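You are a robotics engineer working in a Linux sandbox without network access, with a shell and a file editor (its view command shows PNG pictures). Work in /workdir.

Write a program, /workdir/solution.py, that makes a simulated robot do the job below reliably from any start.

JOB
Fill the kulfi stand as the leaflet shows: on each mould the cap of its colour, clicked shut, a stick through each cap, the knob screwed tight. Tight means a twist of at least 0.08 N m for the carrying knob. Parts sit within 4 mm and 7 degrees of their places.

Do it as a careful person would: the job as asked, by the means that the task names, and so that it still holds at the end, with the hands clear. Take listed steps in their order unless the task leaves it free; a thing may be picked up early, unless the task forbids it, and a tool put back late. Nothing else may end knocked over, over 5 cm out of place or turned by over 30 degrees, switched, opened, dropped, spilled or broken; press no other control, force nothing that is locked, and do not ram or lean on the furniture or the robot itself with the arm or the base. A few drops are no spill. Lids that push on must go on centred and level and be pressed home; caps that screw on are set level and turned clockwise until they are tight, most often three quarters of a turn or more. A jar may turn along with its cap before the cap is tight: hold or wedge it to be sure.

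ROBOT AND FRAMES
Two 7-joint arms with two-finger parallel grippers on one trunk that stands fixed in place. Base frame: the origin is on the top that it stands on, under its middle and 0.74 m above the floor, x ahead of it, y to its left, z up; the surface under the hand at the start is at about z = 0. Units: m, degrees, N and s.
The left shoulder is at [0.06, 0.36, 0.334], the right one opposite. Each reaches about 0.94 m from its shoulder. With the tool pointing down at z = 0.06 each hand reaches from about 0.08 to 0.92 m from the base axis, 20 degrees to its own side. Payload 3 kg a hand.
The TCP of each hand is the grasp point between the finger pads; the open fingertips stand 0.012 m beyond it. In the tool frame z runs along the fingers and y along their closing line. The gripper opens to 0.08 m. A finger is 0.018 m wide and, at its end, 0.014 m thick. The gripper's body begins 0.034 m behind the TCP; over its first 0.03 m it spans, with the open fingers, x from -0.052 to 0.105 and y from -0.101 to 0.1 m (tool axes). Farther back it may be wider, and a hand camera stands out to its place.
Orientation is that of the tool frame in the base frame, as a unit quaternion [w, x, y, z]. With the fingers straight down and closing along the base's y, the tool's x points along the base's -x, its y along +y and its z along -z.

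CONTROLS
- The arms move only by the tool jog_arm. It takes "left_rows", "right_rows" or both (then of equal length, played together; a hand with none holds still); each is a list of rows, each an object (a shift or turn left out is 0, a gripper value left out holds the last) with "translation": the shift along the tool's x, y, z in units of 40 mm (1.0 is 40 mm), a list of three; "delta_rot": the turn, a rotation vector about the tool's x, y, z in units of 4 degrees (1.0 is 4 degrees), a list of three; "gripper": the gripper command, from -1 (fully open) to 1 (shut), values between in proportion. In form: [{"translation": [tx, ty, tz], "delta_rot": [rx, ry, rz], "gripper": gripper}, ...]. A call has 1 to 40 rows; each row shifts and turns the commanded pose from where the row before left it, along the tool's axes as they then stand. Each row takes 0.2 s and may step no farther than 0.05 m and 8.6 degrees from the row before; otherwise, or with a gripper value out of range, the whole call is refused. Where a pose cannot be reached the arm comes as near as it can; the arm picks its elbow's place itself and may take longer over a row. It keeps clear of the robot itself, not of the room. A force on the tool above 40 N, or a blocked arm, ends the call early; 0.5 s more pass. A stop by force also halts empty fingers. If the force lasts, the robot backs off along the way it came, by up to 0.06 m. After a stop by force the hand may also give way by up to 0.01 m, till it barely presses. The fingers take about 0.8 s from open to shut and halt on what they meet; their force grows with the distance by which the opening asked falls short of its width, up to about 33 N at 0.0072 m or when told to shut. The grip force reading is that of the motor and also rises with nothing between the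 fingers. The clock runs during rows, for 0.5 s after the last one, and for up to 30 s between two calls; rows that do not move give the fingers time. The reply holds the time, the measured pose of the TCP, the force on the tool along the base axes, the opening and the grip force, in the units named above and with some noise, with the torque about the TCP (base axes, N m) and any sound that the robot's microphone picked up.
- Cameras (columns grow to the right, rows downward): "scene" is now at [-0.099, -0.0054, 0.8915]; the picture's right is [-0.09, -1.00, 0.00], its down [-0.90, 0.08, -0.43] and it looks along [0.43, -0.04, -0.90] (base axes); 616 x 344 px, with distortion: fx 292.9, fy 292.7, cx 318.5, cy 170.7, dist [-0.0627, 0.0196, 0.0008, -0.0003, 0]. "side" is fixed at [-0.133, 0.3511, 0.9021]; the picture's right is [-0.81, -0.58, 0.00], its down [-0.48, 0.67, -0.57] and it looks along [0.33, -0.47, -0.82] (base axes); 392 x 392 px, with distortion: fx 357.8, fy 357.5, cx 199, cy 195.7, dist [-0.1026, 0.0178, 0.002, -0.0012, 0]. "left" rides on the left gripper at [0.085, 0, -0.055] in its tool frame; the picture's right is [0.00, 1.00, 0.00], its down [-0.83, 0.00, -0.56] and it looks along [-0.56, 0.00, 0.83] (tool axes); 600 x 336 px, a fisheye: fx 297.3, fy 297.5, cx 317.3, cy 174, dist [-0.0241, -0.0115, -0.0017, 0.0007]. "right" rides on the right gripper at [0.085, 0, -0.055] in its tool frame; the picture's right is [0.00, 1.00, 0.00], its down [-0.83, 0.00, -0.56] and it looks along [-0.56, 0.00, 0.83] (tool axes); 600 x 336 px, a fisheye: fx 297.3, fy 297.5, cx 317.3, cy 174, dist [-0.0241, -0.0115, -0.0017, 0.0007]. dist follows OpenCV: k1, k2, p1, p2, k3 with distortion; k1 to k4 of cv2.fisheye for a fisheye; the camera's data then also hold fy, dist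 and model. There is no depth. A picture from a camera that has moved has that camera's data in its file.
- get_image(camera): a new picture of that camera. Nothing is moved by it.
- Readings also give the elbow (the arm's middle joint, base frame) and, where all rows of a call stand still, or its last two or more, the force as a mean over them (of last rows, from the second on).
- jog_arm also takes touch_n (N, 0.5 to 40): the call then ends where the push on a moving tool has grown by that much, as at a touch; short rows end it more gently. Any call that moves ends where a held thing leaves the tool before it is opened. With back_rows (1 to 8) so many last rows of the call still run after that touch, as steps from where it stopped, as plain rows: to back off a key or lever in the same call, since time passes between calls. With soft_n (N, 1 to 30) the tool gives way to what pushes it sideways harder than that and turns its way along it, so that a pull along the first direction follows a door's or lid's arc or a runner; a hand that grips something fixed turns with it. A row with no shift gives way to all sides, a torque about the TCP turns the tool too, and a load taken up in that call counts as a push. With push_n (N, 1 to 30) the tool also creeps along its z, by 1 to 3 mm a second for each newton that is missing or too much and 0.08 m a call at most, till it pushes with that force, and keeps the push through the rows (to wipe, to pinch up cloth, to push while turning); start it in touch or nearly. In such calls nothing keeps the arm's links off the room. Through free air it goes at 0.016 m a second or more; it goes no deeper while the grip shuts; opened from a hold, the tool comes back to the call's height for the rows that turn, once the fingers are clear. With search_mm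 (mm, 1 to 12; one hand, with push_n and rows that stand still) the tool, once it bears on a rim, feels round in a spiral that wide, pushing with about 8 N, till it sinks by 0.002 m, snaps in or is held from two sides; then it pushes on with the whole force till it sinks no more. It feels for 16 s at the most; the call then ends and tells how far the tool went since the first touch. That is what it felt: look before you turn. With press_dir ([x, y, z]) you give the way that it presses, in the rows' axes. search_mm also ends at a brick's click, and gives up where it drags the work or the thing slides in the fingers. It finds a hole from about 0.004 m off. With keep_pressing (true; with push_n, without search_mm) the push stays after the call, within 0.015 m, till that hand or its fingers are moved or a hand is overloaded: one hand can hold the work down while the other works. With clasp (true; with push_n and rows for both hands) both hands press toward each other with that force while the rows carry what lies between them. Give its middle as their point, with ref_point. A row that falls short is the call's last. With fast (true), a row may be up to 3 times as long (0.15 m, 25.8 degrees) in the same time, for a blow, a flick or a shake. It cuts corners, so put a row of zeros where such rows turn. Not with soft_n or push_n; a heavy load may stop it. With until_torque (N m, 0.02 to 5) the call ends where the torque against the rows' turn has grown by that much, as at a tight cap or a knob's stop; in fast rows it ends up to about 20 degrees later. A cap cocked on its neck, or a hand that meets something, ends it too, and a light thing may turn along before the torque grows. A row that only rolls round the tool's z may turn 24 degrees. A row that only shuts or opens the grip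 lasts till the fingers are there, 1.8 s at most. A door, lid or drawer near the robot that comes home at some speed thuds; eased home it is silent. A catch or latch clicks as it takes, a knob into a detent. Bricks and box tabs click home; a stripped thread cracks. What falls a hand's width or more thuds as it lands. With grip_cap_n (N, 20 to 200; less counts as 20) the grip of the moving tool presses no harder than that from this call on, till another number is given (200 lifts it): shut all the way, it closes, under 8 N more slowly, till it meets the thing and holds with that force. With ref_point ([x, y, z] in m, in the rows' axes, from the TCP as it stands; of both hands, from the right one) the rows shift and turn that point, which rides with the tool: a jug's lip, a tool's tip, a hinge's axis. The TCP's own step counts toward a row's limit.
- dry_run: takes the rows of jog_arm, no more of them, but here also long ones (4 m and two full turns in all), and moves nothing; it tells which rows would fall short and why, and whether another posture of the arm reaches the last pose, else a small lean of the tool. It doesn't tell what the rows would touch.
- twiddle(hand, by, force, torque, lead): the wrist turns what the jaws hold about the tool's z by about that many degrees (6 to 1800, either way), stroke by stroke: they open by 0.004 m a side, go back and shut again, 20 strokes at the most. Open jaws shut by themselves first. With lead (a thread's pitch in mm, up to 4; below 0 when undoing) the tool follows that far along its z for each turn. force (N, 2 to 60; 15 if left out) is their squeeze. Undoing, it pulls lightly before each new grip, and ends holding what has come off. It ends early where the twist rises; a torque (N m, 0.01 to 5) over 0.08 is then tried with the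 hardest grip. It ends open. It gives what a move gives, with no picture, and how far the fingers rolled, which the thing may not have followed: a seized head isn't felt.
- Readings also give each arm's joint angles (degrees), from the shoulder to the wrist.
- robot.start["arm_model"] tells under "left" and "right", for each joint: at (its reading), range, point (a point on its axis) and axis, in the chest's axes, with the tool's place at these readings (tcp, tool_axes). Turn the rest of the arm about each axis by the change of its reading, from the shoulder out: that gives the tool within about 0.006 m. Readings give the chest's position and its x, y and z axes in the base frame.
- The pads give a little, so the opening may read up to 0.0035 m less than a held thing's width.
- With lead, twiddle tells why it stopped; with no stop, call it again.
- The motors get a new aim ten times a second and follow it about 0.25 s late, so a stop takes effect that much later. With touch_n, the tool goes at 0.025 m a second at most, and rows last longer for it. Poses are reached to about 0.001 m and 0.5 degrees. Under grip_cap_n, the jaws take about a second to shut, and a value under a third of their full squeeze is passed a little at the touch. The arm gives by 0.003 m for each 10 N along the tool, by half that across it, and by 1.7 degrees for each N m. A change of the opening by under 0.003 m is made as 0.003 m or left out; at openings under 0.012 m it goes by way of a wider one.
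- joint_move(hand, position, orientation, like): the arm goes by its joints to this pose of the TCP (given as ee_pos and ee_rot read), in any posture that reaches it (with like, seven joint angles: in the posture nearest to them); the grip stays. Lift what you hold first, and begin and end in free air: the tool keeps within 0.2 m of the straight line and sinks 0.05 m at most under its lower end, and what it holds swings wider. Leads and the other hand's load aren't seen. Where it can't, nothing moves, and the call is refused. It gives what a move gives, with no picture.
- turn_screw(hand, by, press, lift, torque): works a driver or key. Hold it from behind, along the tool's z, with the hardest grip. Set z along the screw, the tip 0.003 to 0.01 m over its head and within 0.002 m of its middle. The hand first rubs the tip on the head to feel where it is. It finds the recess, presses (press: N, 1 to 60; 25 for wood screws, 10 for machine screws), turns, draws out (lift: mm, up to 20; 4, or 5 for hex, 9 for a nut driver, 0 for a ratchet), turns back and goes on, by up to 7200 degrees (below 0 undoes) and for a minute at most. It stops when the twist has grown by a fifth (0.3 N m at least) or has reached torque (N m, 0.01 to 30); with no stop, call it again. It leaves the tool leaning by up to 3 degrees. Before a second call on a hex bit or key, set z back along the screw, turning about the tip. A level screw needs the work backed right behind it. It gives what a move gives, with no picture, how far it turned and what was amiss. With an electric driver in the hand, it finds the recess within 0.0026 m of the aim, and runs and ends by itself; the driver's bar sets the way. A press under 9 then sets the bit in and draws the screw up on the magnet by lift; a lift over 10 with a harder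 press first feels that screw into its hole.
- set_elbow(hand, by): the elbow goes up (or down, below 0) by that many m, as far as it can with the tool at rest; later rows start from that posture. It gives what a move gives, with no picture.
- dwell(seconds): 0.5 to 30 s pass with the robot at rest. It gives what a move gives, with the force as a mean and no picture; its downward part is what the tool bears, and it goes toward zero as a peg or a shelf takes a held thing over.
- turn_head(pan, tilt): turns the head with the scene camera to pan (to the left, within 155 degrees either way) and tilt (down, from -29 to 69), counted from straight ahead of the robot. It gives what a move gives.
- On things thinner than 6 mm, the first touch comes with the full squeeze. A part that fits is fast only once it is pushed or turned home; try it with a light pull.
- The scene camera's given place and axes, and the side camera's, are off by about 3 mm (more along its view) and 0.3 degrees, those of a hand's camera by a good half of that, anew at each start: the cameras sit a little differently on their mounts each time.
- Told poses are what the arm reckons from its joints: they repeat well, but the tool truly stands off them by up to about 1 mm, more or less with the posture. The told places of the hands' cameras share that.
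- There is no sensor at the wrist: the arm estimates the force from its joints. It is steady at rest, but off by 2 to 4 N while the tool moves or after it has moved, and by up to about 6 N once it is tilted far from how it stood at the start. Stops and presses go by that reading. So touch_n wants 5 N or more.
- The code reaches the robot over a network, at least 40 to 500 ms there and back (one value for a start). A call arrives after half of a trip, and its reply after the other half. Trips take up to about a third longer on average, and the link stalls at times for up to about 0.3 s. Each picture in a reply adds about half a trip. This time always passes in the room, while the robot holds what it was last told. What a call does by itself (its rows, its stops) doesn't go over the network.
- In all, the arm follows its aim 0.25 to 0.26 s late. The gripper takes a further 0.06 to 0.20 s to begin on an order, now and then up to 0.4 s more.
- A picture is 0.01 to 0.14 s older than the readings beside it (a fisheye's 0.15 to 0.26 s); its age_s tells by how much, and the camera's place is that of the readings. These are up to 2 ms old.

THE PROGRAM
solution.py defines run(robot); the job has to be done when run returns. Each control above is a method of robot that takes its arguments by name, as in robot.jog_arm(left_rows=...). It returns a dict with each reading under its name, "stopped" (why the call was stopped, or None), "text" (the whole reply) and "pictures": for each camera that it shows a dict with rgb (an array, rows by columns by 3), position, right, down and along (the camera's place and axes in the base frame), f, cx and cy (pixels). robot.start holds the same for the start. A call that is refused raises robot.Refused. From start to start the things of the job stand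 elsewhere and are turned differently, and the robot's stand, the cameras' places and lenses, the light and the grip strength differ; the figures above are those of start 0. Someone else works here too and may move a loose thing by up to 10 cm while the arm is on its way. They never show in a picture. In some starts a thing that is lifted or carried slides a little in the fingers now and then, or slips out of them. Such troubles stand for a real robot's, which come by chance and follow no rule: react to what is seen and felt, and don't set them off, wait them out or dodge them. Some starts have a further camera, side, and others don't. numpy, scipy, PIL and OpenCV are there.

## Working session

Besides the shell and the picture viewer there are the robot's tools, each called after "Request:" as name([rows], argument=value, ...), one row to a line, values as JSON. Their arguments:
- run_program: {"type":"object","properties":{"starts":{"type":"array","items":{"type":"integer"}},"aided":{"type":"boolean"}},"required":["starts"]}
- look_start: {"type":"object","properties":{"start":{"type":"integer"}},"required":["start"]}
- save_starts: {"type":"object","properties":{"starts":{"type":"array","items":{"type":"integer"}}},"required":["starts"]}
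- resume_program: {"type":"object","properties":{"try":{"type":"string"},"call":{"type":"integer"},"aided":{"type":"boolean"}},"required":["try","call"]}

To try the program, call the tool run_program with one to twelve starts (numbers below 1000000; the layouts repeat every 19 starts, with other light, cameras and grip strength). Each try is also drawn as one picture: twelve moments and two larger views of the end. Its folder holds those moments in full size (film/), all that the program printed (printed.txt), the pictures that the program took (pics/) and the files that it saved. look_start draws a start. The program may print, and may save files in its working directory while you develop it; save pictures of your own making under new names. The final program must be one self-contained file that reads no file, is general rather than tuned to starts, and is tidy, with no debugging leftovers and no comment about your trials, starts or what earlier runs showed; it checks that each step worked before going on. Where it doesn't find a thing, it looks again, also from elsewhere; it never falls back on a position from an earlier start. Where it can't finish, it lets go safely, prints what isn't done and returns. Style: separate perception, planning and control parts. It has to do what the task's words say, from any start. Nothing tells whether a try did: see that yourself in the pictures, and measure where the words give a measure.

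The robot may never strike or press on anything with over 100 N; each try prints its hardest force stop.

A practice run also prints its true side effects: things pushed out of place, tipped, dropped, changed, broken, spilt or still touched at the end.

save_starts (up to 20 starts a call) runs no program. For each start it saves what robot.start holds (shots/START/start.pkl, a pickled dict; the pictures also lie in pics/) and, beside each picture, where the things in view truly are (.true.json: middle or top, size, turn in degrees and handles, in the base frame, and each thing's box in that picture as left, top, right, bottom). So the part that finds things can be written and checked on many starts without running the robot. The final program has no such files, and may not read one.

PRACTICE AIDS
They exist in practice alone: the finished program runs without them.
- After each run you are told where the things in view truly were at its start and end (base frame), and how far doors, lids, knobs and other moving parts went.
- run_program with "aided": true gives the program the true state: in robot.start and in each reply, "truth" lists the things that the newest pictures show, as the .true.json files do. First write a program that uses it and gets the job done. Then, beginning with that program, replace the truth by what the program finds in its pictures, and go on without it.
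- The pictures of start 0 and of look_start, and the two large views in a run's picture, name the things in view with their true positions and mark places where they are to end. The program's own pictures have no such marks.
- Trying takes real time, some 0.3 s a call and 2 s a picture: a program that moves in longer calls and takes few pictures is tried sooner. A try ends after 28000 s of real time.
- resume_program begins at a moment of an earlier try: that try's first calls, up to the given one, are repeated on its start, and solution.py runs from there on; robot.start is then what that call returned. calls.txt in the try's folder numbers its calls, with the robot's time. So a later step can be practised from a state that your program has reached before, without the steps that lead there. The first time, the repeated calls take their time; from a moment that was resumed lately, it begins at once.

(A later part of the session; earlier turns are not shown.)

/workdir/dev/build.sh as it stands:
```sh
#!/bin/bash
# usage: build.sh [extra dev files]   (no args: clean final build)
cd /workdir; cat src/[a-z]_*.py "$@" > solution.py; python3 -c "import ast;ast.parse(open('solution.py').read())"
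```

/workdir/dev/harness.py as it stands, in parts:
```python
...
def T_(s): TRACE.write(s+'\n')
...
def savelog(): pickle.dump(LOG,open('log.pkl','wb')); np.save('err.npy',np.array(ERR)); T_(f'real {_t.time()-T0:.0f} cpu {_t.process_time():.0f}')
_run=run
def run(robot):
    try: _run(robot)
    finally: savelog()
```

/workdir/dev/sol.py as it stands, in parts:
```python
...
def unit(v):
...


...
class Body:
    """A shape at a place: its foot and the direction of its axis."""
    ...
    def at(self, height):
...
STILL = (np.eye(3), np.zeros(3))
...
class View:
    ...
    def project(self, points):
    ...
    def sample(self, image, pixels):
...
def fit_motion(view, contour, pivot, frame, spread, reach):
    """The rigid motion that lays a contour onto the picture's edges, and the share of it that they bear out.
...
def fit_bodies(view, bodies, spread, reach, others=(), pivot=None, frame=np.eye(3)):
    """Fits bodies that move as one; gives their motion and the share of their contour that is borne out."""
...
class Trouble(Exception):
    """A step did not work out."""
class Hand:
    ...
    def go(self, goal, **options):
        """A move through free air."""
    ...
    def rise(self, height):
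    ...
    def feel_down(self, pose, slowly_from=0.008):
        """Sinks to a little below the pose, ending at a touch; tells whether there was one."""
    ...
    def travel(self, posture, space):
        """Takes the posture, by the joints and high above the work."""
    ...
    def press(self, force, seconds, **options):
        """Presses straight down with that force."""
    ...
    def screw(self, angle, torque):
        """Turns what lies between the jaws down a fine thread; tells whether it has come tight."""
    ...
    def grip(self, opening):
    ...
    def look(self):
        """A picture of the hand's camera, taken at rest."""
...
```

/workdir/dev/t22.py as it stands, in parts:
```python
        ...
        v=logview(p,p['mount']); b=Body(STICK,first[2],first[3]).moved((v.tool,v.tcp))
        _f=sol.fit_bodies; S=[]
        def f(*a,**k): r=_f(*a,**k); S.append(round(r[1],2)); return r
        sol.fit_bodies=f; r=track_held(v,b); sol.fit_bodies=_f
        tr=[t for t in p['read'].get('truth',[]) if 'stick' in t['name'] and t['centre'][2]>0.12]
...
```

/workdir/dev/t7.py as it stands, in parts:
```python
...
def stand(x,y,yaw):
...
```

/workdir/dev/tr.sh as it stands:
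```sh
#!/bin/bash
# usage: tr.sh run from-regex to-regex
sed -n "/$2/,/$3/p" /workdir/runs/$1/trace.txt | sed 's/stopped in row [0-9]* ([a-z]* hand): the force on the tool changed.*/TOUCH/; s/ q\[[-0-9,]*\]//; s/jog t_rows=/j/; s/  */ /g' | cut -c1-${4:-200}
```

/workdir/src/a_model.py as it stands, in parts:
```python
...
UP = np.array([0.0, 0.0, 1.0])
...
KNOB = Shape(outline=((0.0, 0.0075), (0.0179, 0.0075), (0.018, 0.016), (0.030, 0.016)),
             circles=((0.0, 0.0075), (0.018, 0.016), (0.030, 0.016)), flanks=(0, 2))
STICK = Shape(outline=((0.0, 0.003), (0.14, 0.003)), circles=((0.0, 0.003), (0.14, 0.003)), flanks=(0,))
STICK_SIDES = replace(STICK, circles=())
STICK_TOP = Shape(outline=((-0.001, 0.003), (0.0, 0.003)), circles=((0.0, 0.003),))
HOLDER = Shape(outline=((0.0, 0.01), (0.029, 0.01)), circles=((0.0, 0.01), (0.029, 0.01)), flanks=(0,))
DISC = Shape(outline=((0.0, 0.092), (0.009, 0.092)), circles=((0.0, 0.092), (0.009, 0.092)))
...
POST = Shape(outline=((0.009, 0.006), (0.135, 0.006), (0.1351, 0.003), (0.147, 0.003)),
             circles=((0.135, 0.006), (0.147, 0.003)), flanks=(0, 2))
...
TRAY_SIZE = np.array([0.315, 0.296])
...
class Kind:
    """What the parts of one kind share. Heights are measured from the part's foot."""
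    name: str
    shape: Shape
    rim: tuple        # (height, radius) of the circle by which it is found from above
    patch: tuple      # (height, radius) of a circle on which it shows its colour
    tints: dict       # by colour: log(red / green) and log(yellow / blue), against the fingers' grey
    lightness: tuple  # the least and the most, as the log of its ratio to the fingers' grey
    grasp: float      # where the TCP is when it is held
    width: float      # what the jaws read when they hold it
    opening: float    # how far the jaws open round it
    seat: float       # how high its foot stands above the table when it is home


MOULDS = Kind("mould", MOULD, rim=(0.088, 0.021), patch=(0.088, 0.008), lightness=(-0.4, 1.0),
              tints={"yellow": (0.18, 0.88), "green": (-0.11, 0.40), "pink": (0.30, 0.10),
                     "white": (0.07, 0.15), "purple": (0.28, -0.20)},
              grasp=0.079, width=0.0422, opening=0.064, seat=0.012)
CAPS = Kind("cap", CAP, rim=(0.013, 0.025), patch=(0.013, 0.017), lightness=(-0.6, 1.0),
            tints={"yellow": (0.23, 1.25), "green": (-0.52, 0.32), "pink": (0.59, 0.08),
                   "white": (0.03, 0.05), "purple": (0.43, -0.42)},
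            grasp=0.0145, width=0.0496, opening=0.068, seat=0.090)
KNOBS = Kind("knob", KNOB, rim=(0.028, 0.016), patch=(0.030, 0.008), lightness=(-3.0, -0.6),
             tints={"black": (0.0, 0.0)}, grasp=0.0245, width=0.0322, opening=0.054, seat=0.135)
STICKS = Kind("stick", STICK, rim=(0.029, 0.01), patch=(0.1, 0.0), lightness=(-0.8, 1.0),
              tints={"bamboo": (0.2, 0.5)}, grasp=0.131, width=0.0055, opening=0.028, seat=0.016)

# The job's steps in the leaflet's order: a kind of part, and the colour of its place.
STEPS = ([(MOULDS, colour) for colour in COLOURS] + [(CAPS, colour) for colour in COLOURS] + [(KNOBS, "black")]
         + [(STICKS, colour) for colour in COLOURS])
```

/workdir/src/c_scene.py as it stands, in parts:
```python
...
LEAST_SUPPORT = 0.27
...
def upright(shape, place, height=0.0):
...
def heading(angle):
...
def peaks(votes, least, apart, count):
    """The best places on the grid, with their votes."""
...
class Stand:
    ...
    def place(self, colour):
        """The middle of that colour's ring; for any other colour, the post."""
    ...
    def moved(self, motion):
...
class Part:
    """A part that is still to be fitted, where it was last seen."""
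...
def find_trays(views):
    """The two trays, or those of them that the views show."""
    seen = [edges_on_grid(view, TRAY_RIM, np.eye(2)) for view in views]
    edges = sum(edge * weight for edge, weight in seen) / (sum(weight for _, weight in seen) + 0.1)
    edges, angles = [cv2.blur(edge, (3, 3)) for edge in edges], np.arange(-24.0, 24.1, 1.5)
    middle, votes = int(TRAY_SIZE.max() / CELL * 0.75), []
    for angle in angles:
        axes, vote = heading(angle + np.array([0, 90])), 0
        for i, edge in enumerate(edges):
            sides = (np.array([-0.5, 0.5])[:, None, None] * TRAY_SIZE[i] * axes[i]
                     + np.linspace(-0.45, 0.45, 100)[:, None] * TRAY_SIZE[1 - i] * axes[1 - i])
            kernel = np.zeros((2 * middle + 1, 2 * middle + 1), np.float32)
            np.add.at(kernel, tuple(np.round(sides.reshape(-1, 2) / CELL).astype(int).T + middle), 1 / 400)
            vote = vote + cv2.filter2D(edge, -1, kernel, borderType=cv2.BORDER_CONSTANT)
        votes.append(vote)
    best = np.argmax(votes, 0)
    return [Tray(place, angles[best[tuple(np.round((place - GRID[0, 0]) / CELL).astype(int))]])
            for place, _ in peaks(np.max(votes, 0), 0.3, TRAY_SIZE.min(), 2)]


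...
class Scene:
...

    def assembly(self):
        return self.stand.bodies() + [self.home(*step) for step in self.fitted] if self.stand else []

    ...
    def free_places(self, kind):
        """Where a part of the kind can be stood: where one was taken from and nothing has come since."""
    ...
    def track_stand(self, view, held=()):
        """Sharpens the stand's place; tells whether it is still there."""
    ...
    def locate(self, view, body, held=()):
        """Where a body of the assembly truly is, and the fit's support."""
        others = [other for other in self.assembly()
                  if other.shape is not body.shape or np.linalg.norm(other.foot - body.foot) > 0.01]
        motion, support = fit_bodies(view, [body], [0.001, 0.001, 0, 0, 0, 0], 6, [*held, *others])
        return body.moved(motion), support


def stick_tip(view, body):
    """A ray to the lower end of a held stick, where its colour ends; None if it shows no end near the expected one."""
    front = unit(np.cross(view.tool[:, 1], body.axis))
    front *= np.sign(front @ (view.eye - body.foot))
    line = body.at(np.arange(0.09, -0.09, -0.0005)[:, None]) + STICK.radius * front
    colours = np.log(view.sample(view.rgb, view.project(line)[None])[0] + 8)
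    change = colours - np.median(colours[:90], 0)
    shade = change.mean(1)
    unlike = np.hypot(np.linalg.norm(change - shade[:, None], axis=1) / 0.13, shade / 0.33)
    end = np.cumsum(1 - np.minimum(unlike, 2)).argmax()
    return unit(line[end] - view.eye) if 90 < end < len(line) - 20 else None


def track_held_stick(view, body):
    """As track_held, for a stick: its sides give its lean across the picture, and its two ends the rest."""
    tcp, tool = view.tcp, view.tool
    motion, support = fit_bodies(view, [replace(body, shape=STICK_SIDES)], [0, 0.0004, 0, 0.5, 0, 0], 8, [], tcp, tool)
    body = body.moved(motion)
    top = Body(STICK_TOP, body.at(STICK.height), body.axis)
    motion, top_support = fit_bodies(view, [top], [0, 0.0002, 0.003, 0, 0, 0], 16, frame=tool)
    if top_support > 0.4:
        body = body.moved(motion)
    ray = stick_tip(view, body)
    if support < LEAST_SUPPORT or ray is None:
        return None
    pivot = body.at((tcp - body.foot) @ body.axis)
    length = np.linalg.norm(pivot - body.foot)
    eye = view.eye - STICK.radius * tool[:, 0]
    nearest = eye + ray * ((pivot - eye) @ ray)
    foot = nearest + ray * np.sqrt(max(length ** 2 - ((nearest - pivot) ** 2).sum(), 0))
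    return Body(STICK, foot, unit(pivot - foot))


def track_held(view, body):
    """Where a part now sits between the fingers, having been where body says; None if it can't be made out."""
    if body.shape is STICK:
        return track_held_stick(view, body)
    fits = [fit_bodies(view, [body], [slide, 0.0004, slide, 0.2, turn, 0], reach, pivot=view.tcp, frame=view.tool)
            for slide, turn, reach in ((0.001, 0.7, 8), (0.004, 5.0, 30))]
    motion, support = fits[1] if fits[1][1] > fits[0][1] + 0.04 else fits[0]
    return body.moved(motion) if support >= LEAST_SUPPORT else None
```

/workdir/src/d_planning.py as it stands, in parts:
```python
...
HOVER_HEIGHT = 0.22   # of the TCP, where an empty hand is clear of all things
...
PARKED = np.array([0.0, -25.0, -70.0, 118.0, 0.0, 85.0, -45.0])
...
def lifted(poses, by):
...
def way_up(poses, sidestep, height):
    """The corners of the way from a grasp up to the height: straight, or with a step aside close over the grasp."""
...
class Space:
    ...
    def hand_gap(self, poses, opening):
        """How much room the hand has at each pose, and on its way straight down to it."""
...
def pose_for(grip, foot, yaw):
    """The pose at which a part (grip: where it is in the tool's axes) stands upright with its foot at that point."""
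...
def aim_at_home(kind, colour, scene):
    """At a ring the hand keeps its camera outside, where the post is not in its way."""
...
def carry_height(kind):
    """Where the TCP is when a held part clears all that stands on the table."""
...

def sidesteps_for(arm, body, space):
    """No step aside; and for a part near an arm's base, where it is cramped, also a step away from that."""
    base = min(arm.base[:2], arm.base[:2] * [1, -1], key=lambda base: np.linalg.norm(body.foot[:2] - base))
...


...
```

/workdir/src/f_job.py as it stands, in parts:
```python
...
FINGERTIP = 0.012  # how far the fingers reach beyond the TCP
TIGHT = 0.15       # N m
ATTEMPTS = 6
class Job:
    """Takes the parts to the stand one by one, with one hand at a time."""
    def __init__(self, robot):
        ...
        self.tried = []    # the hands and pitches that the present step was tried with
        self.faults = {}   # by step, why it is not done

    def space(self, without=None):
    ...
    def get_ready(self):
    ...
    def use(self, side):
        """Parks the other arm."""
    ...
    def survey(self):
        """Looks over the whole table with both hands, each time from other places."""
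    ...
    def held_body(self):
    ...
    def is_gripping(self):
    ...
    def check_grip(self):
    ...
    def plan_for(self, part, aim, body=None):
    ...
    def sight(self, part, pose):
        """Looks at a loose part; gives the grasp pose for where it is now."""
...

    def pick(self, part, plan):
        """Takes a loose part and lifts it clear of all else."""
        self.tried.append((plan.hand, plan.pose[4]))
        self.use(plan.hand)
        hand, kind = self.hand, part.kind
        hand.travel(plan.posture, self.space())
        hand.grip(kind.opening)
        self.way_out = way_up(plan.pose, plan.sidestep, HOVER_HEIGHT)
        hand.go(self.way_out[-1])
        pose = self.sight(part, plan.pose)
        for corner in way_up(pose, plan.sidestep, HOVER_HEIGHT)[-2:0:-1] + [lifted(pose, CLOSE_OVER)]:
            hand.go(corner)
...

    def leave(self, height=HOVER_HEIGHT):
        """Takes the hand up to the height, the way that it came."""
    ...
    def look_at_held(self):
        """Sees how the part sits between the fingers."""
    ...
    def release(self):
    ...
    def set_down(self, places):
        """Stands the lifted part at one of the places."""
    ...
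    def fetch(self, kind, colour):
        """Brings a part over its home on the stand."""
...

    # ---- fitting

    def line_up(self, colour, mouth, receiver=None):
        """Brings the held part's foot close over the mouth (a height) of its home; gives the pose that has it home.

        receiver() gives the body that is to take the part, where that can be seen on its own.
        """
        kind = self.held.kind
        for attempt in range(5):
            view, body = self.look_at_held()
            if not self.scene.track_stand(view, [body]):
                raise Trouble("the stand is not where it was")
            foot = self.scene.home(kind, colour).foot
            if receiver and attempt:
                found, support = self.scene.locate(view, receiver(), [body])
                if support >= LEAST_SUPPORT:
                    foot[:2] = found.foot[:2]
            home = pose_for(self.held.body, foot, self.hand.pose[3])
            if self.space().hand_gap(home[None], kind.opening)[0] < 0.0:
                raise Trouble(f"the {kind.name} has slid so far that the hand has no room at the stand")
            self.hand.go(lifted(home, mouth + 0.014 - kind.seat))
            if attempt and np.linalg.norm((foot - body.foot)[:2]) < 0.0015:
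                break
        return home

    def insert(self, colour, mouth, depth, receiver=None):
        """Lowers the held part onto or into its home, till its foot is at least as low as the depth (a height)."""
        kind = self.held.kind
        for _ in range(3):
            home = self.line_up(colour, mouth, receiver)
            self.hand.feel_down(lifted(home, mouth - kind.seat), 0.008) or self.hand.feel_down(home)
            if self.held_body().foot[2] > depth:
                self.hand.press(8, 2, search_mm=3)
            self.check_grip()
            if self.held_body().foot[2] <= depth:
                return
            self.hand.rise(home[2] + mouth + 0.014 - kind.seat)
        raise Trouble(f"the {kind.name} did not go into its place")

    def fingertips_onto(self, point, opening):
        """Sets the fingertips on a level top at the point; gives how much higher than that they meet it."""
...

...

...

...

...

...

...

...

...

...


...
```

View /workdir/dev/a.png

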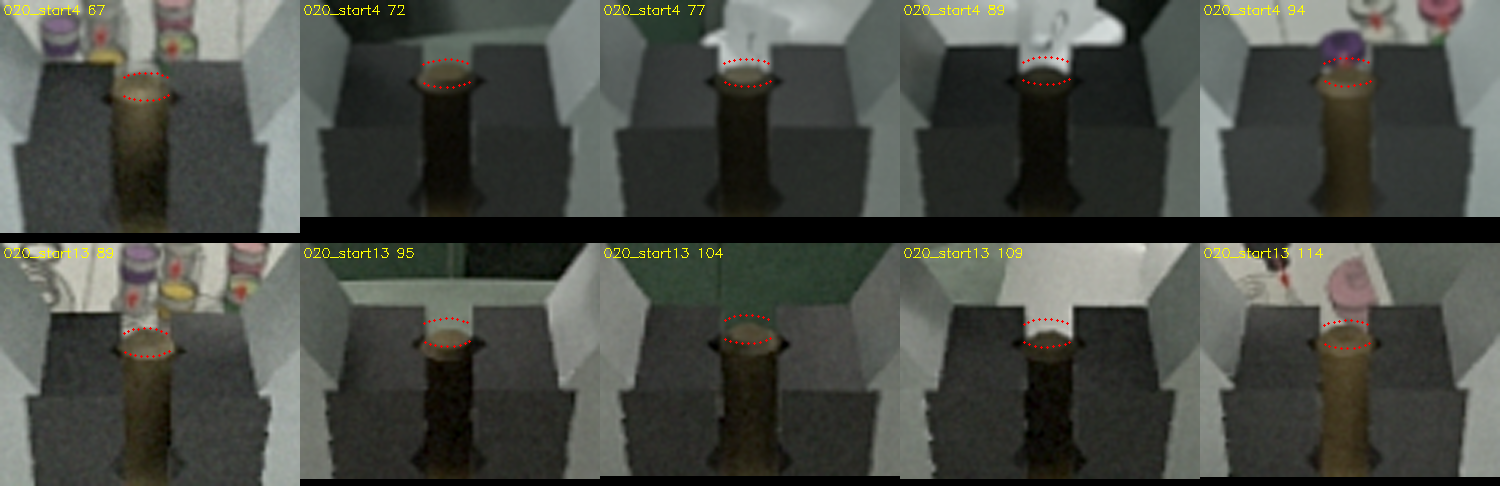

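```bash
cd /workdir; python3 - <<'E'
import re
p='src/c_scene.py'; s=open(p).read()
a=s.index('def stick_tip('); b=s.index('def track_held(')
s=s[:a]+'''def stick_tip(view, body):
    """A ray to the lower end of a held stick, where its colour ends; None if it shows no end."""
    level = body.at((view.eye - body.foot) @ body.axis)
    line = level + STICK.radius * unit(view.eye - level) - body.axis / np.linspace(1 / 0.096, 1 / 0.6, 560)[:, None]
    colours = np.log(view.sample(view.rgb, view.project(line)[None])[0] + 8)
    change = colours - np.median(colours[:200], 0)
    shade = change.mean(1)
    unlike = np.hypot(np.linalg.norm(change - shade[:, None], axis=1) / 0.13, shade / 0.33)
    end = np.cumsum(1 - np.minimum(unlike, 2)).argmax()
    return unit(line[end] - view.eye) if 110 < end < len(line) - 20 else None


def stick_slide(view, body):
    """The motion by which a held stick has slid along the fingers, as the rim of its upper end shows it."""
    around = np.r_[-50:51:10, 130:231:10]
    rim = body.at(STICK.height) + STICK.radius * heading(around) @ view.tool[:, :2].T
    tangents = heading(around + 90) @ view.tool[:, :2].T
    fits = [fit_motion(view, lambda motion: (rim + motion[1], tangents), view.tcp, view.tool,
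                       np.array([0, 0.0002, slide, 0, 0, 0]), reach) for slide, reach in ((0.001, 6), (0.005, 30))]
    motion, support = fits[1] if fits[1][1] > fits[0][1] + 0.15 else fits[0]
    return motion if support > 0.4 else STILL


def track_held_stick(view, body):
    """As track_held, for a stick: its sides give its lean across the picture, and its two ends the rest."""
    tcp, tool = view.tcp, view.tool
    motion, support = fit_bodies(view, [replace(body, shape=STICK_SIDES)], [0, 0.0004, 0, 0.5, 0, 0], 8, [], tcp, tool)
    body = body.moved(motion)
    body = body.moved(stick_slide(view, body))
    ray = stick_tip(view, body)
    if support < LEAST_SUPPORT or ray is None:
        return None
    pivot = body.at((tcp - body.foot) @ body.axis)
    length = np.linalg.norm(pivot - body.foot)
    eye = view.eye - STICK.radius * tool[:, 0]
    nearest = eye + ray * ((pivot - eye) @ ray)
    foot = nearest + ray * np.sqrt(max(length ** 2 - ((nearest - pivot) ** 2).sum(), 0))
    return Body(STICK, foot, unit(pivot - foot))


'''+s[b:]
s=s.replace("peaks(np.max(votes, 0), 0.3, TRAY_SIZE.min(), 2)","peaks(np.max(votes, 0), 0.55, TRAY_SIZE.min(), 2)")
open(p,'w').write(s)
p='src/a_model.py'; s=open(p).read()
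s=re.sub(r'STICK_TOP = .*\n','',s)
open(p,'w').write(s)
s=open('dev/t22.py').read()
s=s.replace("_f=sol.fit_bodies;","_f=sol.fit_motion;").replace("sol.fit_bodies=f; r=track_held(v,b); sol.fit_bodies=_f","sol.fit_motion=f; r=track_held(v,b); sol.fit_motion=_f")
open('dev/t22.py','w').write(s)
E
python3 dev/t22.py 020_start4 020_start13 | cut -c1-170 | sed 's/array//; s/  */ /g'
```

```text
67 yellow z0.185 [0.59, 0.64, 0.64] foot in tool [ -2.6 -0. 133.9] centre err [(([ 0. , -0.4, -0.1]), 0)] tilt 0.9
68 yellow z0.126 [0.69, 0.8, 0.8] foot in tool [ -3.2 -0.2 134. ] centre err [(([-0.1, -0.5, 0.4]), 1)] tilt 0.1
72 green- z0.185 [0.67, 0.62, 0.62] foot in tool [ -2.5 -1. 135. ] centre err [(([-0.1, -0.2, 0.9]), 0)] tilt 1.1
73 green- z0.127 [0.55, 0.54, 0.54] foot in tool [ -2.1 -0.2 135. ] centre err [(([0.6, 0.3, 1.3]), 1)] tilt 0.3
77 pink-s z0.184 [0.61, 0.65, 0.65] foot in tool [ -2.1 -0.7 135. ] centre err [(([-0.7, -0.2, 0.4]), 0)] tilt 1.1
78 pink-s z0.127 [0.59, 0.46, 0.46] foot in tool [ -1.9 -0.6 135. ] centre err [(([-0. , -0.8, 0.6]), 0)] tilt 0.7
79 pink-s z0.123 [0.57, 0.63, 0.63] foot in tool [ -1.9 -0.4 135. ] centre err [(([-0. , -0.9, 1. ]), 1)] tilt 0.5
80 pink-s z0.122 [0.55, 0.54, 0.55] foot in tool [ -2.6 -0.6 135. ] centre err [(([-0.9, -0.7, 0.3]), 0)] tilt 1.5
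81 pink-s z0.122 [0.55, 0.31, 0.31] foot in tool [ -9.9 -0.4 133.7] centre err [(([-0.4, -0. , -0.4]), 4)] tilt 4.8
82 pink-s z0.123 [0.48, 0.46, 0.46] foot in tool [-10.5 0.5 134.9] centre err [(([-0. , -0. , 0.7]), 6)] tilt 6.8
83 pink-s z0.123 [0.57, 0.47, 0.47] foot in tool [-10.4 -0.2 134.8] centre err [(([-0.3, 0. , 1. ]), 5)] tilt 6.4
84 pink-s z0.122 [0.41, 0.3, 0.36] foot in tool [-24.6 0.4 131.8] centre err [(([-0.5, -0.3, -0.2]), 11)] tilt 11.7
85 pink-s z0.123 [0.43, 0.38, 0.38] foot in tool [-24.8 0.3 131.7] centre err [(([-0.3, -0.7, 0.1]), 11)] tilt 11.4
89 white- z0.184 [0.6, 0.67, 0.67] foot in tool [ -2.3 -0.5 135.2] centre err [(([ 0.2, -0.6, 1.1]), 0)] tilt 1.0
90 white- z0.128 [0.67, 0.62, 0.62] foot in tool [ -2.2 -0.3 135.2] centre err [(([-0.4, -0.2, 1.3]), 1)] tilt 0.6
94 purple z0.184 [0.62, 0.51, 0.38] foot in tool [ -2.1 -0.2 135.6] centre err [(([-0.7, 0.6, 0.8]), 0)] tilt 1.2
95 purple z0.127 [0.71, 0.66, 0.67] foot in tool [ -3. -0.1 135.5] centre err [(([-1.2, 0.3, 1.2]), 0)] tilt 1.6
96 purple z0.128 [0.74, 0.7, 0.7] foot in tool [ -2.3 -0.2 135.6] centre err [(([-0.1, 0.1, 1.1]), 0)] tilt 0.9
97 purple z0.128 [0.74, 0.68, 0.68] foot in tool [ -2.5 -0.1 135.5] centre err [(([-0.2, 0.1, 1.1]), 0)] tilt 1.0
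98 purple z0.128 [0.73, 0.67, 0.67] foot in tool [ -2.5 -0.2 135.6] centre err [(([-0.2, 0.1, 1.1]), 0)] tilt 1.0
89 yellow z0.185 [0.67, 0.73, 0.73] foot in tool [ -2.4 -0.7 134.9] centre err [(([ 1. , -0.4, -0.1]), 0)] tilt 1.2
90 yellow z0.128 [0.75, 0.74, 0.75] foot in tool [ -2.9 -0.5 134.9] centre err [(([ 0.7, -0.5, 0.3]), 1)] tilt 0.6
91 yellow z0.128 [0.73, 0.75, 0.75] foot in tool [ -1.9 -0.6 134.9] centre err [(([ 0.8, -0.7, 0.4]), 1)] tilt 0.4
95 green- z0.185 [0.55, 0.46, 0.46] foot in tool [ -3.4 -0.5 135.8] centre err [(([-0.4, -0.2, 1.5]), 0)] tilt 1.1
96 green- z0.127 [0.53, 0.48, 0.48] foot in tool [ -2.8 -0.7 134.4] centre err [(([-0.8, -0.2, 0.4]), 2)] tilt 3.1
97 green- z0.126 [0.55, 0.62, 0.62] foot in tool [ -3.4 -0.7 135.9] centre err [(([-0.7, -0.1, 1.5]), 3)] tilt 4.1
98 green- z0.126 [0.45, 0.33, 0.33] foot in tool [-11.2 0.5 133.9] centre err [(([0.1, 0.1, 0.3]), 7)] tilt 7.7
99 green- z0.126 [0.56, 0.28, 0.31] foot in tool [-10.9 0.1 133.9] centre err [(([-0.1, 0. , -0.1]), 2)] tilt 1.7
100 green- z0.125 [0.53, 0.29, 0.33] foot in tool [-10.9 -0.1 133.9] centre err [(([-0.1, -0. , 0.3]), 1)] tilt 0.7
104 pink-s z0.187 [0.7, 0.57, 0.57] foot in tool [ -1.6 0.1 134.8] centre err [(([ 0.2, -0.4, 1.2]), 0)] tilt 1.0
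105 pink-s z0.128 [0.62, 0.65, 0.65] foot in tool [ -1.8 -0. 134.7] centre err [(([-0.5, 0.4, 1.1]), 0)] tilt 1.1
109 white- z0.186 [0.61, 0.58, 0.57] foot in tool [ -2.4 -0. 135.7] centre err [(([-1.2, 0.2, 1.6]), 0)] tilt 0.9
110 white- z0.129 [0.58, 0.52, 0.53] foot in tool [ -1.9 -0.4 135.7] centre err [(([-0. , 0.1, 1.9]), 1)] tilt 0.2
114 purple z0.185 [0.51, 0.61, 0.61] foot in tool [ -2. 0.1 134.8] centre err [(([-0.3, 0.2, 0.8]), 0)] tilt 1.0
115 purple z0.127 [0.68, 0.66, 0.66] foot in tool [-10.8 -0. 134.4] centre err [(([-4.7, -0.1, 0.3]), 1)] tilt 4.4
116 purple z0.127 [0.59, 0.66, 0.66] foot in tool [ -8.2 0.1 134.5] centre err [(([-2.9, -0.6, 0.3]), 1)] tilt 3.0
```

```bash
cd /workdir; python3 - <<'E'
import re
p='src/a_model.py'; s=open(p).read()
s=s.replace('''STICK_SIDES = replace(STICK, circles=())
''','''STICK_SIDES = replace(STICK, circles=())
STICK_BEVEL = 0.001
''')
s=s.replace('''    seat: float       # how high its foot stands above the table when it is home
''','''    seat: float       # how high its foot stands above the table when it is home
    short: float      # how far short of that it may rest when it has just been set on
    ledges: tuple     # the heights above the table of the rims that its foot must pass, from the top down
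''')
s=s.replace("opening=0.064, seat=0.012)","opening=0.064, seat=0.012, short=0.003, ledges=(0.054, 0.017))")
s=s.replace("opening=0.068, seat=0.090)","opening=0.068, seat=0.090, short=0.005, ledges=(0.100,))")
s=s.replace('''tints={"black": (0.0, 0.0)}, grasp=0.0245, width=0.0322, opening=0.054, seat=0.135)''','''tints={"black": (0.0, 0.0)},
             grasp=0.0245, width=0.0322, opening=0.054, seat=0.135, short=0.009, ledges=(0.147,))''')
s=s.replace('''tints={"bamboo": (0.2, 0.5)}, grasp=0.131, width=0.0055, opening=0.028, seat=0.016)''','''tints={"bamboo": (0.2, 0.5)},
              grasp=0.131, width=0.0055, opening=0.028, seat=0.016, short=0.006, ledges=(0.113,))''')
open(p,'w').write(s)

p='src/c_scene.py'; s=open(p).read()
s=s.replace("rim = body.at(STICK.height) + STICK.radius","rim = body.at(STICK.height - STICK_BEVEL) + STICK.radius")
s=s.replace("eye = view.eye - STICK.radius * tool[:, 0]","eye = view.eye - (STICK.radius - STICK_BEVEL) * tool[:, 0]")
s=s.replace('''    def assembly(self):''','''    def receiver(self, kind, colour):
        """The body that is to take a part, where that can be seen on its own."""
        if kind is KNOBS:
            return upright(POST, self.stand.centre)
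        return self.home(BELOW[kind], colour) if kind in BELOW else None

    def assembly(self):''')
s=s.replace('''        return body.moved(motion), support


def stick_tip''','''        return body.moved(motion), support

    def shows_home(self, view, kind, colour):
        """Whether the view shows that part in its place on the stand."""
        return self.track_stand(view) and self.locate(view, self.home(kind, colour))[1] >= LEAST_SUPPORT


def stick_tip''')
open(p,'w').write(s)

p='src/a_model.py'; s=open(p).read()
s=s.replace('''
# The job's steps in''','''BELOW = {CAPS: MOULDS, STICKS: CAPS}

# The job's steps in''')
open(p,'w').write(s)

p='src/f_job.py'; s=open(p).read()
a=s.index('    # ---- fitting'); 
s=s[:a]+'''    # ---- fitting

    def line_up(self, colour):
        """Brings the held part's foot close over its place on the stand; gives the pose that has it home."""
        kind = self.held.kind
        for attempt in range(5):
            view, body = self.look_at_held()
            if not self.scene.track_stand(view, [body]):
                raise Trouble("the stand is not where it was")
            foot, receiver = self.scene.home(kind, colour).foot, self.scene.receiver(kind, colour)
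            if receiver and attempt:
                found, support = self.scene.locate(view, receiver, [body])
                if support >= LEAST_SUPPORT:
                    foot[:2] = found.foot[:2]
            home = pose_for(self.held.body, foot, self.hand.pose[3])
            if self.space().hand_gap(home[None], kind.opening)[0] < 0.0:
                raise Trouble(f"the {kind.name} has slid so far that the hand has no room at the stand")
            self.hand.go(lifted(home, waiting_height(kind) - kind.seat))
            if attempt and np.linalg.norm((foot - body.foot)[:2]) < 0.0015:
                break
        return home

    def lower(self, home):
        """Lowers the held part to its home, feeling round where it catches on a rim; tells whether it got there."""
        hand, kind = self.hand, self.held.kind
        for level in (*kind.ledges, kind.seat):
            if self.held_body().foot[2] < level - 0.003 or not hand.feel_down(lifted(home, level - kind.seat)):
                continue
            self.check_grip()
            foot = self.held_body().foot
            if foot[2] > kind.seat + kind.short and abs(foot[2] - level) < 0.004:
                hand.press(8, 2, search_mm=3)
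                self.check_grip()
                foot = self.held_body().foot
                home = np.r_[hand.pose[:2], home[2:]]
            if foot[2] <= kind.seat + kind.short or foot[2] > level - 0.003:
                return foot[2] <= kind.seat + kind.short
        return False

    def put_on(self, kind, colour):
        """Brings a part to the stand and lets go of it in its place."""
        self.fetch(kind, colour)
        for _ in range(3):
            home = self.line_up(colour)
            if self.lower(home):
                foot = self.held_body().foot
                self.release()
                self.scene.fitted.append((kind, colour))
                return foot
            self.hand.rise(home[2] + waiting_height(kind) - kind.seat)
        raise Trouble(f"the {kind.name} did not go into its place")

    def return_to(self, kind, colour):
        """Brings an empty hand over a part on the stand; gives that part's foot."""
        plan = self.plan_for(Part(kind, colour, self.scene.home(kind, colour)), aim_at_home(kind, colour, self.scene))
        if plan is None:
            raise Trouble(f"there is no way to the {kind.name}")
        self.approach(plan, kind.opening)
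        self.confirm(kind, colour)
        return self.scene.home(kind, colour).foot

    def fingertips_onto(self, point, opening):
        """Sets the fingertips on a level top at the point; gives how much higher than that they meet it."""
        top = np.r_[point + FINGERTIP * UP, self.hand.pose[3], 0.0]
        self.hand.go(lifted(top, 0.01))
        self.hand.grip(opening)
        if not self.hand.feel_down(top):
            raise Trouble("the fingertips met nothing")
        return self.hand.pose[2] - top[2]

    def click_shut(self, foot):
        for _ in range(2):
            self.fingertips_onto(np.r_[foot[:2], CAPS.seat + CAPS.rim[0]], 0.023)
            self.hand.press(30, 2.4)
            if any("snap" in sound for sound in self.hand.sounds):
                return
        raise Trouble("the cap did not click")

    def screw_tight(self, foot):
        self.hand.go([*foot + KNOBS.grasp * UP, self.hand.pose[3], 0.0])
        if not any(self.hand.screw(900, TIGHT) for _ in range(5)):
            raise Trouble("the knob did not come tight")
        if self.fingertips_onto(np.r_[self.hand.pose[:2], KNOBS.seat + KNOB.height], 0.012) > 0.005:
            raise Trouble("the knob has jammed before it was down")

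    def confirm(self, kind, colour):
        if not self.scene.shows_home(self.hand.look(), kind, colour):
            self.scene.fitted.remove((kind, colour))
            raise Trouble(f"the {kind.name} is not to be seen on the stand")

    def take_step(self, kind, colour):
        if (kind, colour) in self.scene.fitted:
            foot = self.return_to(kind, colour)
        else:
            self.hands["left"].sounds.clear()
            self.hands["right"].sounds.clear()
            foot = self.put_on(kind, colour)
        if kind is CAPS:
            self.click_shut(foot)
        if kind is KNOBS:
            self.screw_tight(foot)
        self.leave()
        self.confirm(kind, colour)

    # ---- the whole

    def let_go(self):
        """Ends with the hand empty and clear of the work; what it still holds is stood at a free place."""
        if self.is_gripping():
            with suppress(Trouble):
                self.leave(carry_height(self.held.kind))
                self.set_down(self.scene.free_places(self.held.kind))
        if self.held:
            self.release()
        self.leave()

    def see_through(self, kind, colour):
        """Takes a step; after a trouble it looks about anew and tries again."""
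        self.tried = []
        for _ in range(ATTEMPTS):
            try:
                self.take_step(kind, colour)
                self.faults.pop((kind, colour))
                return
            except Trouble as trouble:
                print(f"{colour} {kind.name}: {trouble}; looking again")
                self.faults[kind, colour] = str(trouble)
            self.let_go()
            self.survey()

    def do(self):
        self.get_ready()
        self.survey()
        for kind, colour in STEPS:
            if (BELOW.get(kind), colour) in self.faults:
                self.faults[kind, colour] = f"its {BELOW[kind].name} is not done"
            else:
                self.see_through(kind, colour)
        self.hand.travel(PARKED, self.space())


def run(robot):
    job = Job(robot)
    try:
        job.do()
    except Trouble as trouble:
        print(f"Stopped: {trouble}")
    for (kind, colour), fault in job.faults.items():
        print(f"Not done: {colour} {kind.name} ({fault})")
'''
s=s.replace('''        self.faults = {}   # by step, why it is not done
''','''        self.faults = dict.fromkeys(STEPS, "not reached")  # the steps that are not done, and why
''')
s=s.replace('''    def pick(self, part, plan):
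        """Takes a loose part and lifts it clear of all else."""
        self.tried.append((plan.hand, plan.pose[4]))
        self.use(plan.hand)
        hand, kind = self.hand, part.kind
        hand.travel(plan.posture, self.space())
        hand.grip(kind.opening)
        self.way_out = way_up(plan.pose, plan.sidestep, HOVER_HEIGHT)
        hand.go(self.way_out[-1])
        pose = self.sight(part, plan.pose)
''','''    def approach(self, plan, opening):
        """Brings the plan's hand high over the plan's pose."""
        self.tried.append((plan.hand, plan.pose[4]))
        self.use(plan.hand)
        self.hand.travel(plan.posture, self.space())
        self.hand.grip(opening)
        self.way_out = way_up(plan.pose, plan.sidestep, HOVER_HEIGHT)
        self.hand.go(self.way_out[-1])

    def pick(self, part, plan):
        """Takes a loose part and lifts it clear of all else."""
        self.approach(plan, part.kind.opening)
        hand, kind = self.hand, part.kind
        pose = self.sight(part, plan.pose)
''')
open(p,'w').write(s)
p='src/d_planning.py'; s=open(p).read()
s=s.replace('''def sidesteps_for(''','''def waiting_height(kind):
    """Where a held part's foot waits over its place; a stick's end waits where it shows against the plain cap."""
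    return kind.ledges[0] + (0.028 if kind is STICKS else 0.014)


def sidesteps_for(''')
open(p,'w').write(s)
E
python3 dev/t22.py 020_start4 020_start13 | cut -c1-170 | sed 's/array//; s/  */ /g' | grep z0.18; dev/tr.sh 020_start13 "== yellow-mould" "== green-mould" 220 | tail -14;  dev/tr.sh 020_start13 "== yellow-cap" "== green-cap" 220 | tail -16; python3 -c "
import pickle;L=pickle.load(open('runs/020_start13/log.pkl','rb'));print(L[-1]['read']['truth'])" | cut -c1-1500; cat runs/020_start13/printed.txt
```

```text
67 yellow z0.185 [0.59, 0.63, 0.64] foot in tool [ -1.2 -0. 133. ] centre err [(([ 0.7, -0.4, -1. ]), 0)] tilt 0.3
72 green- z0.185 [0.67, 0.61, 0.61] foot in tool [ -1.1 -1. 134. ] centre err [(([ 0.6, -0.2, -0.1]), 0)] tilt 0.6
77 pink-s z0.184 [0.61, 0.65, 0.65] foot in tool [ -0.6 -0.7 134. ] centre err [(([-0. , -0.2, -0.6]), 0)] tilt 0.5
89 white- z0.184 [0.6, 0.67, 0.67] foot in tool [ -0.8 -0.5 134.3] centre err [(([ 0.9, -0.6, 0.2]), 0)] tilt 0.4
94 purple z0.184 [0.62, 0.51, 0.38] foot in tool [ -0.6 -0.2 134.6] centre err [(([ 0. , 0.6, -0.2]), 0)] tilt 0.6
89 yellow z0.185 [0.67, 0.73, 0.73] foot in tool [ -1. -0.6 133.9] centre err [(([ 1.7, -0.4, -1.1]), 0)] tilt 0.7
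95 green- z0.185 [0.55, 0.46, 0.46] foot in tool [ -2. -0.5 134.8] centre err [(([ 0.3, -0.3, 0.5]), 0)] tilt 0.5
104 pink-s z0.187 [0.7, 0.57, 0.57] foot in tool [ -0.1 0.1 133.8] centre err [(([ 0.9, -0.4, 0.3]), 0)] tilt 0.4
109 white- z0.186 [0.61, 0.57, 0.57] foot in tool [ -1. -0. 134.7] centre err [(([-0.5, 0.2, 0.6]), 0)] tilt 0.3
114 purple z0.185 [0.51, 0.61, 0.61] foot in tool [ -0.6 0.1 133.8] centre err [(([ 0.3, 0.2, -0.2]), 0)] tilt 0.4
 fit track_held n1 r30 support 0.60 foot [0.344 0.0431 0.0673] moved [-0.4 -0. 0.3] turn [ 0. -0. 0.]
 fit track_stand n12 r10 support 0.39 foot [0.4049 0.0628 0. ] moved [-0.1 0. 0. ] turn [0. 0. 0.1]
46 t73.5 r j1 [0.3415 0.0424 0.1481] [17.9 0.1] F[1. 0.8 0. ] w0.0413 
47 t74.5 r j1 ouch_n=7.0 [0.3415 0.0426 0.1425] [17.9 0.1] F[0.8 0.4 1. ] w0.0413 
48 t76.7 r j7 ouch_n=7.0 [0.3415 0.0421 0.1301] [17.9 0.1] F[ 0.3 -0.2 0.6] w0.0413 
49 t78.7 r j1 ouch_n=7.0 [0.3414 0.0426 0.1006] [17.9 0.1] F[-0.1 -0.2 -1.5] w0.0413 
50 t81.2 r j7 ouch_n=7.0 [0.3426 0.0424 0.0913] [17.9 0.1] F[ 0.7 -0.8 1.1] w0.0413 ["TOUCH
51 t82.6 r j1 [0.3415 0.0424 0.0912] [17.9 0.1] F[ 1.1 -0.3 0.6] w0.0643 
52 t84.4 r j5 [0.3408 0.0414 0.2206] [17.9 -0. ] F[ 1.5 -0.4 -1.5] w0.0643 
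 picture 12 yellow-mould take_step<take_step
 truth: mango mould [0.342, 0.043, 0.113] -> [0.343, 0.043, 0.056] tilt 0 yaw -85.0
 fit track_stand n13 r10 support 0.44 foot [0.4049 0.0627 0. ] moved [ 0. -0.2 0. ] turn [ 0. 0. -0.]
 fit locate n1 r6 support 0.54 foot [0.3434 0.0423 0.012 ] moved [-0.7 -0.6 0. ] turn [0. 0. 0.]
== green-mould
193 t325.9 l j1 [0.3416 0.0413 0.1285] [17.9 -1.4] F[-0.4 -0.4 -0.5] w0.0483 
194 t326.9 l j1 ouch_n=7.0 [0.3416 0.0413 0.1221] [17.9 -1.4] F[ 0.9 -0.2 0.1] w0.0483 
195 t329.1 l j7 ouch_n=7.0 [0.3418 0.0412 0.1105] [17.9 -1.4] F[ 0.5 1.2 -0.4] w0.0483 
196 t331.1 l j6 ouch_n=7.0 [0.3423 0.041 0.1055] [17.8 -1.4] F[0. 0.9 0.4] w0.0483 ["TOUCH
197 t332.3 l j1 [0.3413 0.041 0.1053] [17.8 -1.4] F[ 0.1 0. -1.3] w0.0683 
198 t333.3 l j1 [0.3435 0.0416 0.1247] [17.9 0. ] F[ 0.5 0.9 -0.1] w0.0683 
199 t334.7 l j1 [0.3435 0.0416 0.1245] [17.9 0. ] F[ 0.6 0.8 -0.1] w0.023 
200 t337.0 l j8 ouch_n=7.0 [0.3434 0.0409 0.1169] [17.9 0. ] F[0.8 0.4 1.2] w0.023 ["TOUCH
201 t340.2 l j12 push_n=30 [0.344 0.0398 0.1153] [18.1 -0. ] F[-5.7 4.7 29.7] w0.0235 ['heard: snap']
202 t341.9 l j4 [0.3438 0.0421 0.2096] [17.9 -0.1] F[-0.5 -0.4 -0.3] w0.023 
203 t342.9 l j1 [0.3434 0.0402 0.2192] [17.9 -0.1] F[ 0.5 0.5 -0.8] w0.023 
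 picture 37 yellow-cap take_step<take_step
 truth: yellow mould cap [0.342, 0.042, 0.126] -> [0.344, 0.043, 0.102] tilt 0 yaw -116.0
 fit track_stand n18 r10 support 0.42 foot [0.4046 0.062 0. ] moved [ 0.3 -0.2 0. ] turn [ 0. 0. -0.1]
 fit locate n1 r6 support 0.50 foot [0.3436 0.0425 0.09 ] moved [-0.2 0.4 0. ] turn [0. 0. 0.]
== green-cap
[{'name': 'kulfi stand', 'centre': [0.405, 0.063, 0.074], 'size': [0.184, 0.184, 0.147], 'yaw': 72.0, 'tilt': 0, 'foot_top_z': [0.0, 0.147]}, {'name': 'mango mould', 'centre': [0.344, 0.043, 0.056], 'size': [0.042, 0.042, 0.088], 'yaw': -86.0, 'tilt': 0, 'foot_top_z': [0.012, 0.1]}, {'name': 'bamboo stick', 'centre': [0.344, 0.043, 0.086], 'size': [0.006, 0.006, 0.14], 'yaw': -11.0, 'tilt': 1, 'foot_top_z': [0.016, 0.156]}, {'name': 'pista mould', 'centre': [0.405, -0.002, 0.056], 'size': [0.042, 0.042, 0.088], 'yaw': 150.0, 'tilt': 0, 'foot_top_z': [0.012, 0.1]}, {'name': 'bamboo stick', 'centre': [0.443, 0.115, 0.086], 'size': [0.006, 0.006, 0.14], 'yaw': 55.0, 'tilt': 0, 'foot_top_z': [0.016, 0.156]}, {'name': 'rose mould', 'centre': [0.466, 0.043, 0.056], 'size': [0.042, 0.042, 0.088], 'yaw': -88.0, 'tilt': 0, 'foot_top_z': [0.012, 0.1]}, {'name': 'bamboo stick', 'centre': [0.367, 0.115, 0.086], 'size': [0.006, 0.006, 0.14], 'yaw': -86.0, 'tilt': 0, 'foot_top_z': [0.016, 0.156]}, {'name': 'malai mould', 'centre': [0.443, 0.115, 0.056], 'size': [0.042, 0.042, 0.088], 'yaw': -122.0, 'tilt': 0, 'foot_top_z': [0.012, 0.1]}, {'name': 'bamboo stick', 'centre': [0.465, 0.043, 0.086], 'size': [0.006, 0.006, 0.14], 'yaw': -46.0, 'tilt': 1, 'foot_top_z': [0.016, 0.156]}, {'name': 'jamun mould', 'centre': [0.367, 0.115, 0.056], 'size': [0.042, 0.042, 0.088], 'yaw': -27.0, 'tilt': 0, 'foot_top_z': [0.012, 0.1]}, {'name': 'bamboo stick', 'centre':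 [0.405, -0.003, 0.086], 'size': [0.00
green cap: the green cap is not where it was; looking again
pink cap: the left hand was stopped: stopped in row 2 (left hand): the force on the tool changed by as much as was asked; the commanded pose now lies on the row's line, as far along as the tool got; looking again
pink cap: the right hand was stopped: stopped in row 2 (right hand): the force on the tool changed by as much as was asked; the commanded pose now lies on the row's line, as far along as the tool got; looking again
```

```bash
cd /workdir; python3 - <<'E'
s=open('dev/harness.py').read()
s=s.replace('''    try: _run(robot)
    finally: savelog()''','''    try:
        _run(robot)
        tr=robot.get_image(camera='scene').get('truth')
        if tr: pickle.dump(tr,open('end_truth.pkl','wb'))
    finally: savelog()''')
s+='''
_lah=Job.look_at_held
def look_at_held(self):
    old=self.held.body; r=_lah(self); new=self.held.body; k=self.held.kind
    d=(new.at(k.grasp)-old.at(k.grasp))*1000; a=np.degrees(np.arccos(min(1,new.axis@old.axis)))
    T_(f"      held {'SLID ' if np.linalg.norm(d)>2.8 or a>3 else ''}{k.name} by {d.round(1)} turn {a:.1f} foot in tool {(new.foot*1000).round(1)}")
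    return r
Job.look_at_held=look_at_held
'''
open('dev/harness.py','w').write(s)
E
cat > dev/sum.py <<'E'
import sys,glob,re,os,pickle,numpy as np
for d in sorted([d for a in sys.argv[1:] for d in glob.glob(f'/workdir/runs/{a}*')],key=lambda d:(d.split('/')[-1][:3],int(d.split('start')[-1]))):
    if not os.path.exists(d+'/trace.txt'): continue
    tag='';ev=[];t=0;conf={};srch=[];L=open(d+'/trace.txt').read().split('\n')
    for i,l in enumerate(L):
        m=re.match(r'(\d+) t([\d.]+)',l)
        if m: t=float(m[2]); n=m[1]
        if l.startswith('== '): tag=l[3:]
        if l.startswith('!! '): ev.append(f'{tag}@{n}: '+l[3:90])
        if 'SLID' in l: ev.append(f'{tag}@{n}: '+re.sub(' +',' ',l.strip()[5:].split('foot')[0]))
        if 'thud' in l: ev.append(f'{tag}@{n}: thud')
        if 'rch_mm' in l: srch.append(tag)
        if 'fit locate' in l and any('confirm<' in x for x in L[i-8:i] if 'picture' in x) and not any('line_up' in x for x in L[i-5:i]): conf.setdefault(tag.split('-')[1],[]).append(float(l.split('support ')[1][:4]))
    print(d.split('/')[-1],f't{t:.0f}',L[-2][:30] if L[-2].startswith('real') else 'RUNNING '+tag,'conf',{k:min(v) for k,v in conf.items()},'search',' '.join(x[0:2]+'-'+x.split('-')[1] for x in srch))
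    for e in ev: print('     ',e)
    if os.path.exists(d+'/printed.txt'):
        for l in open(d+'/printed.txt'):
            if l.startswith(('Not done','Stopped','Trace')) or 'Error' in l: print('   >>',l.strip()[:150])
E
dev/build.sh dev/harness.py
```

```text
(no output)
```

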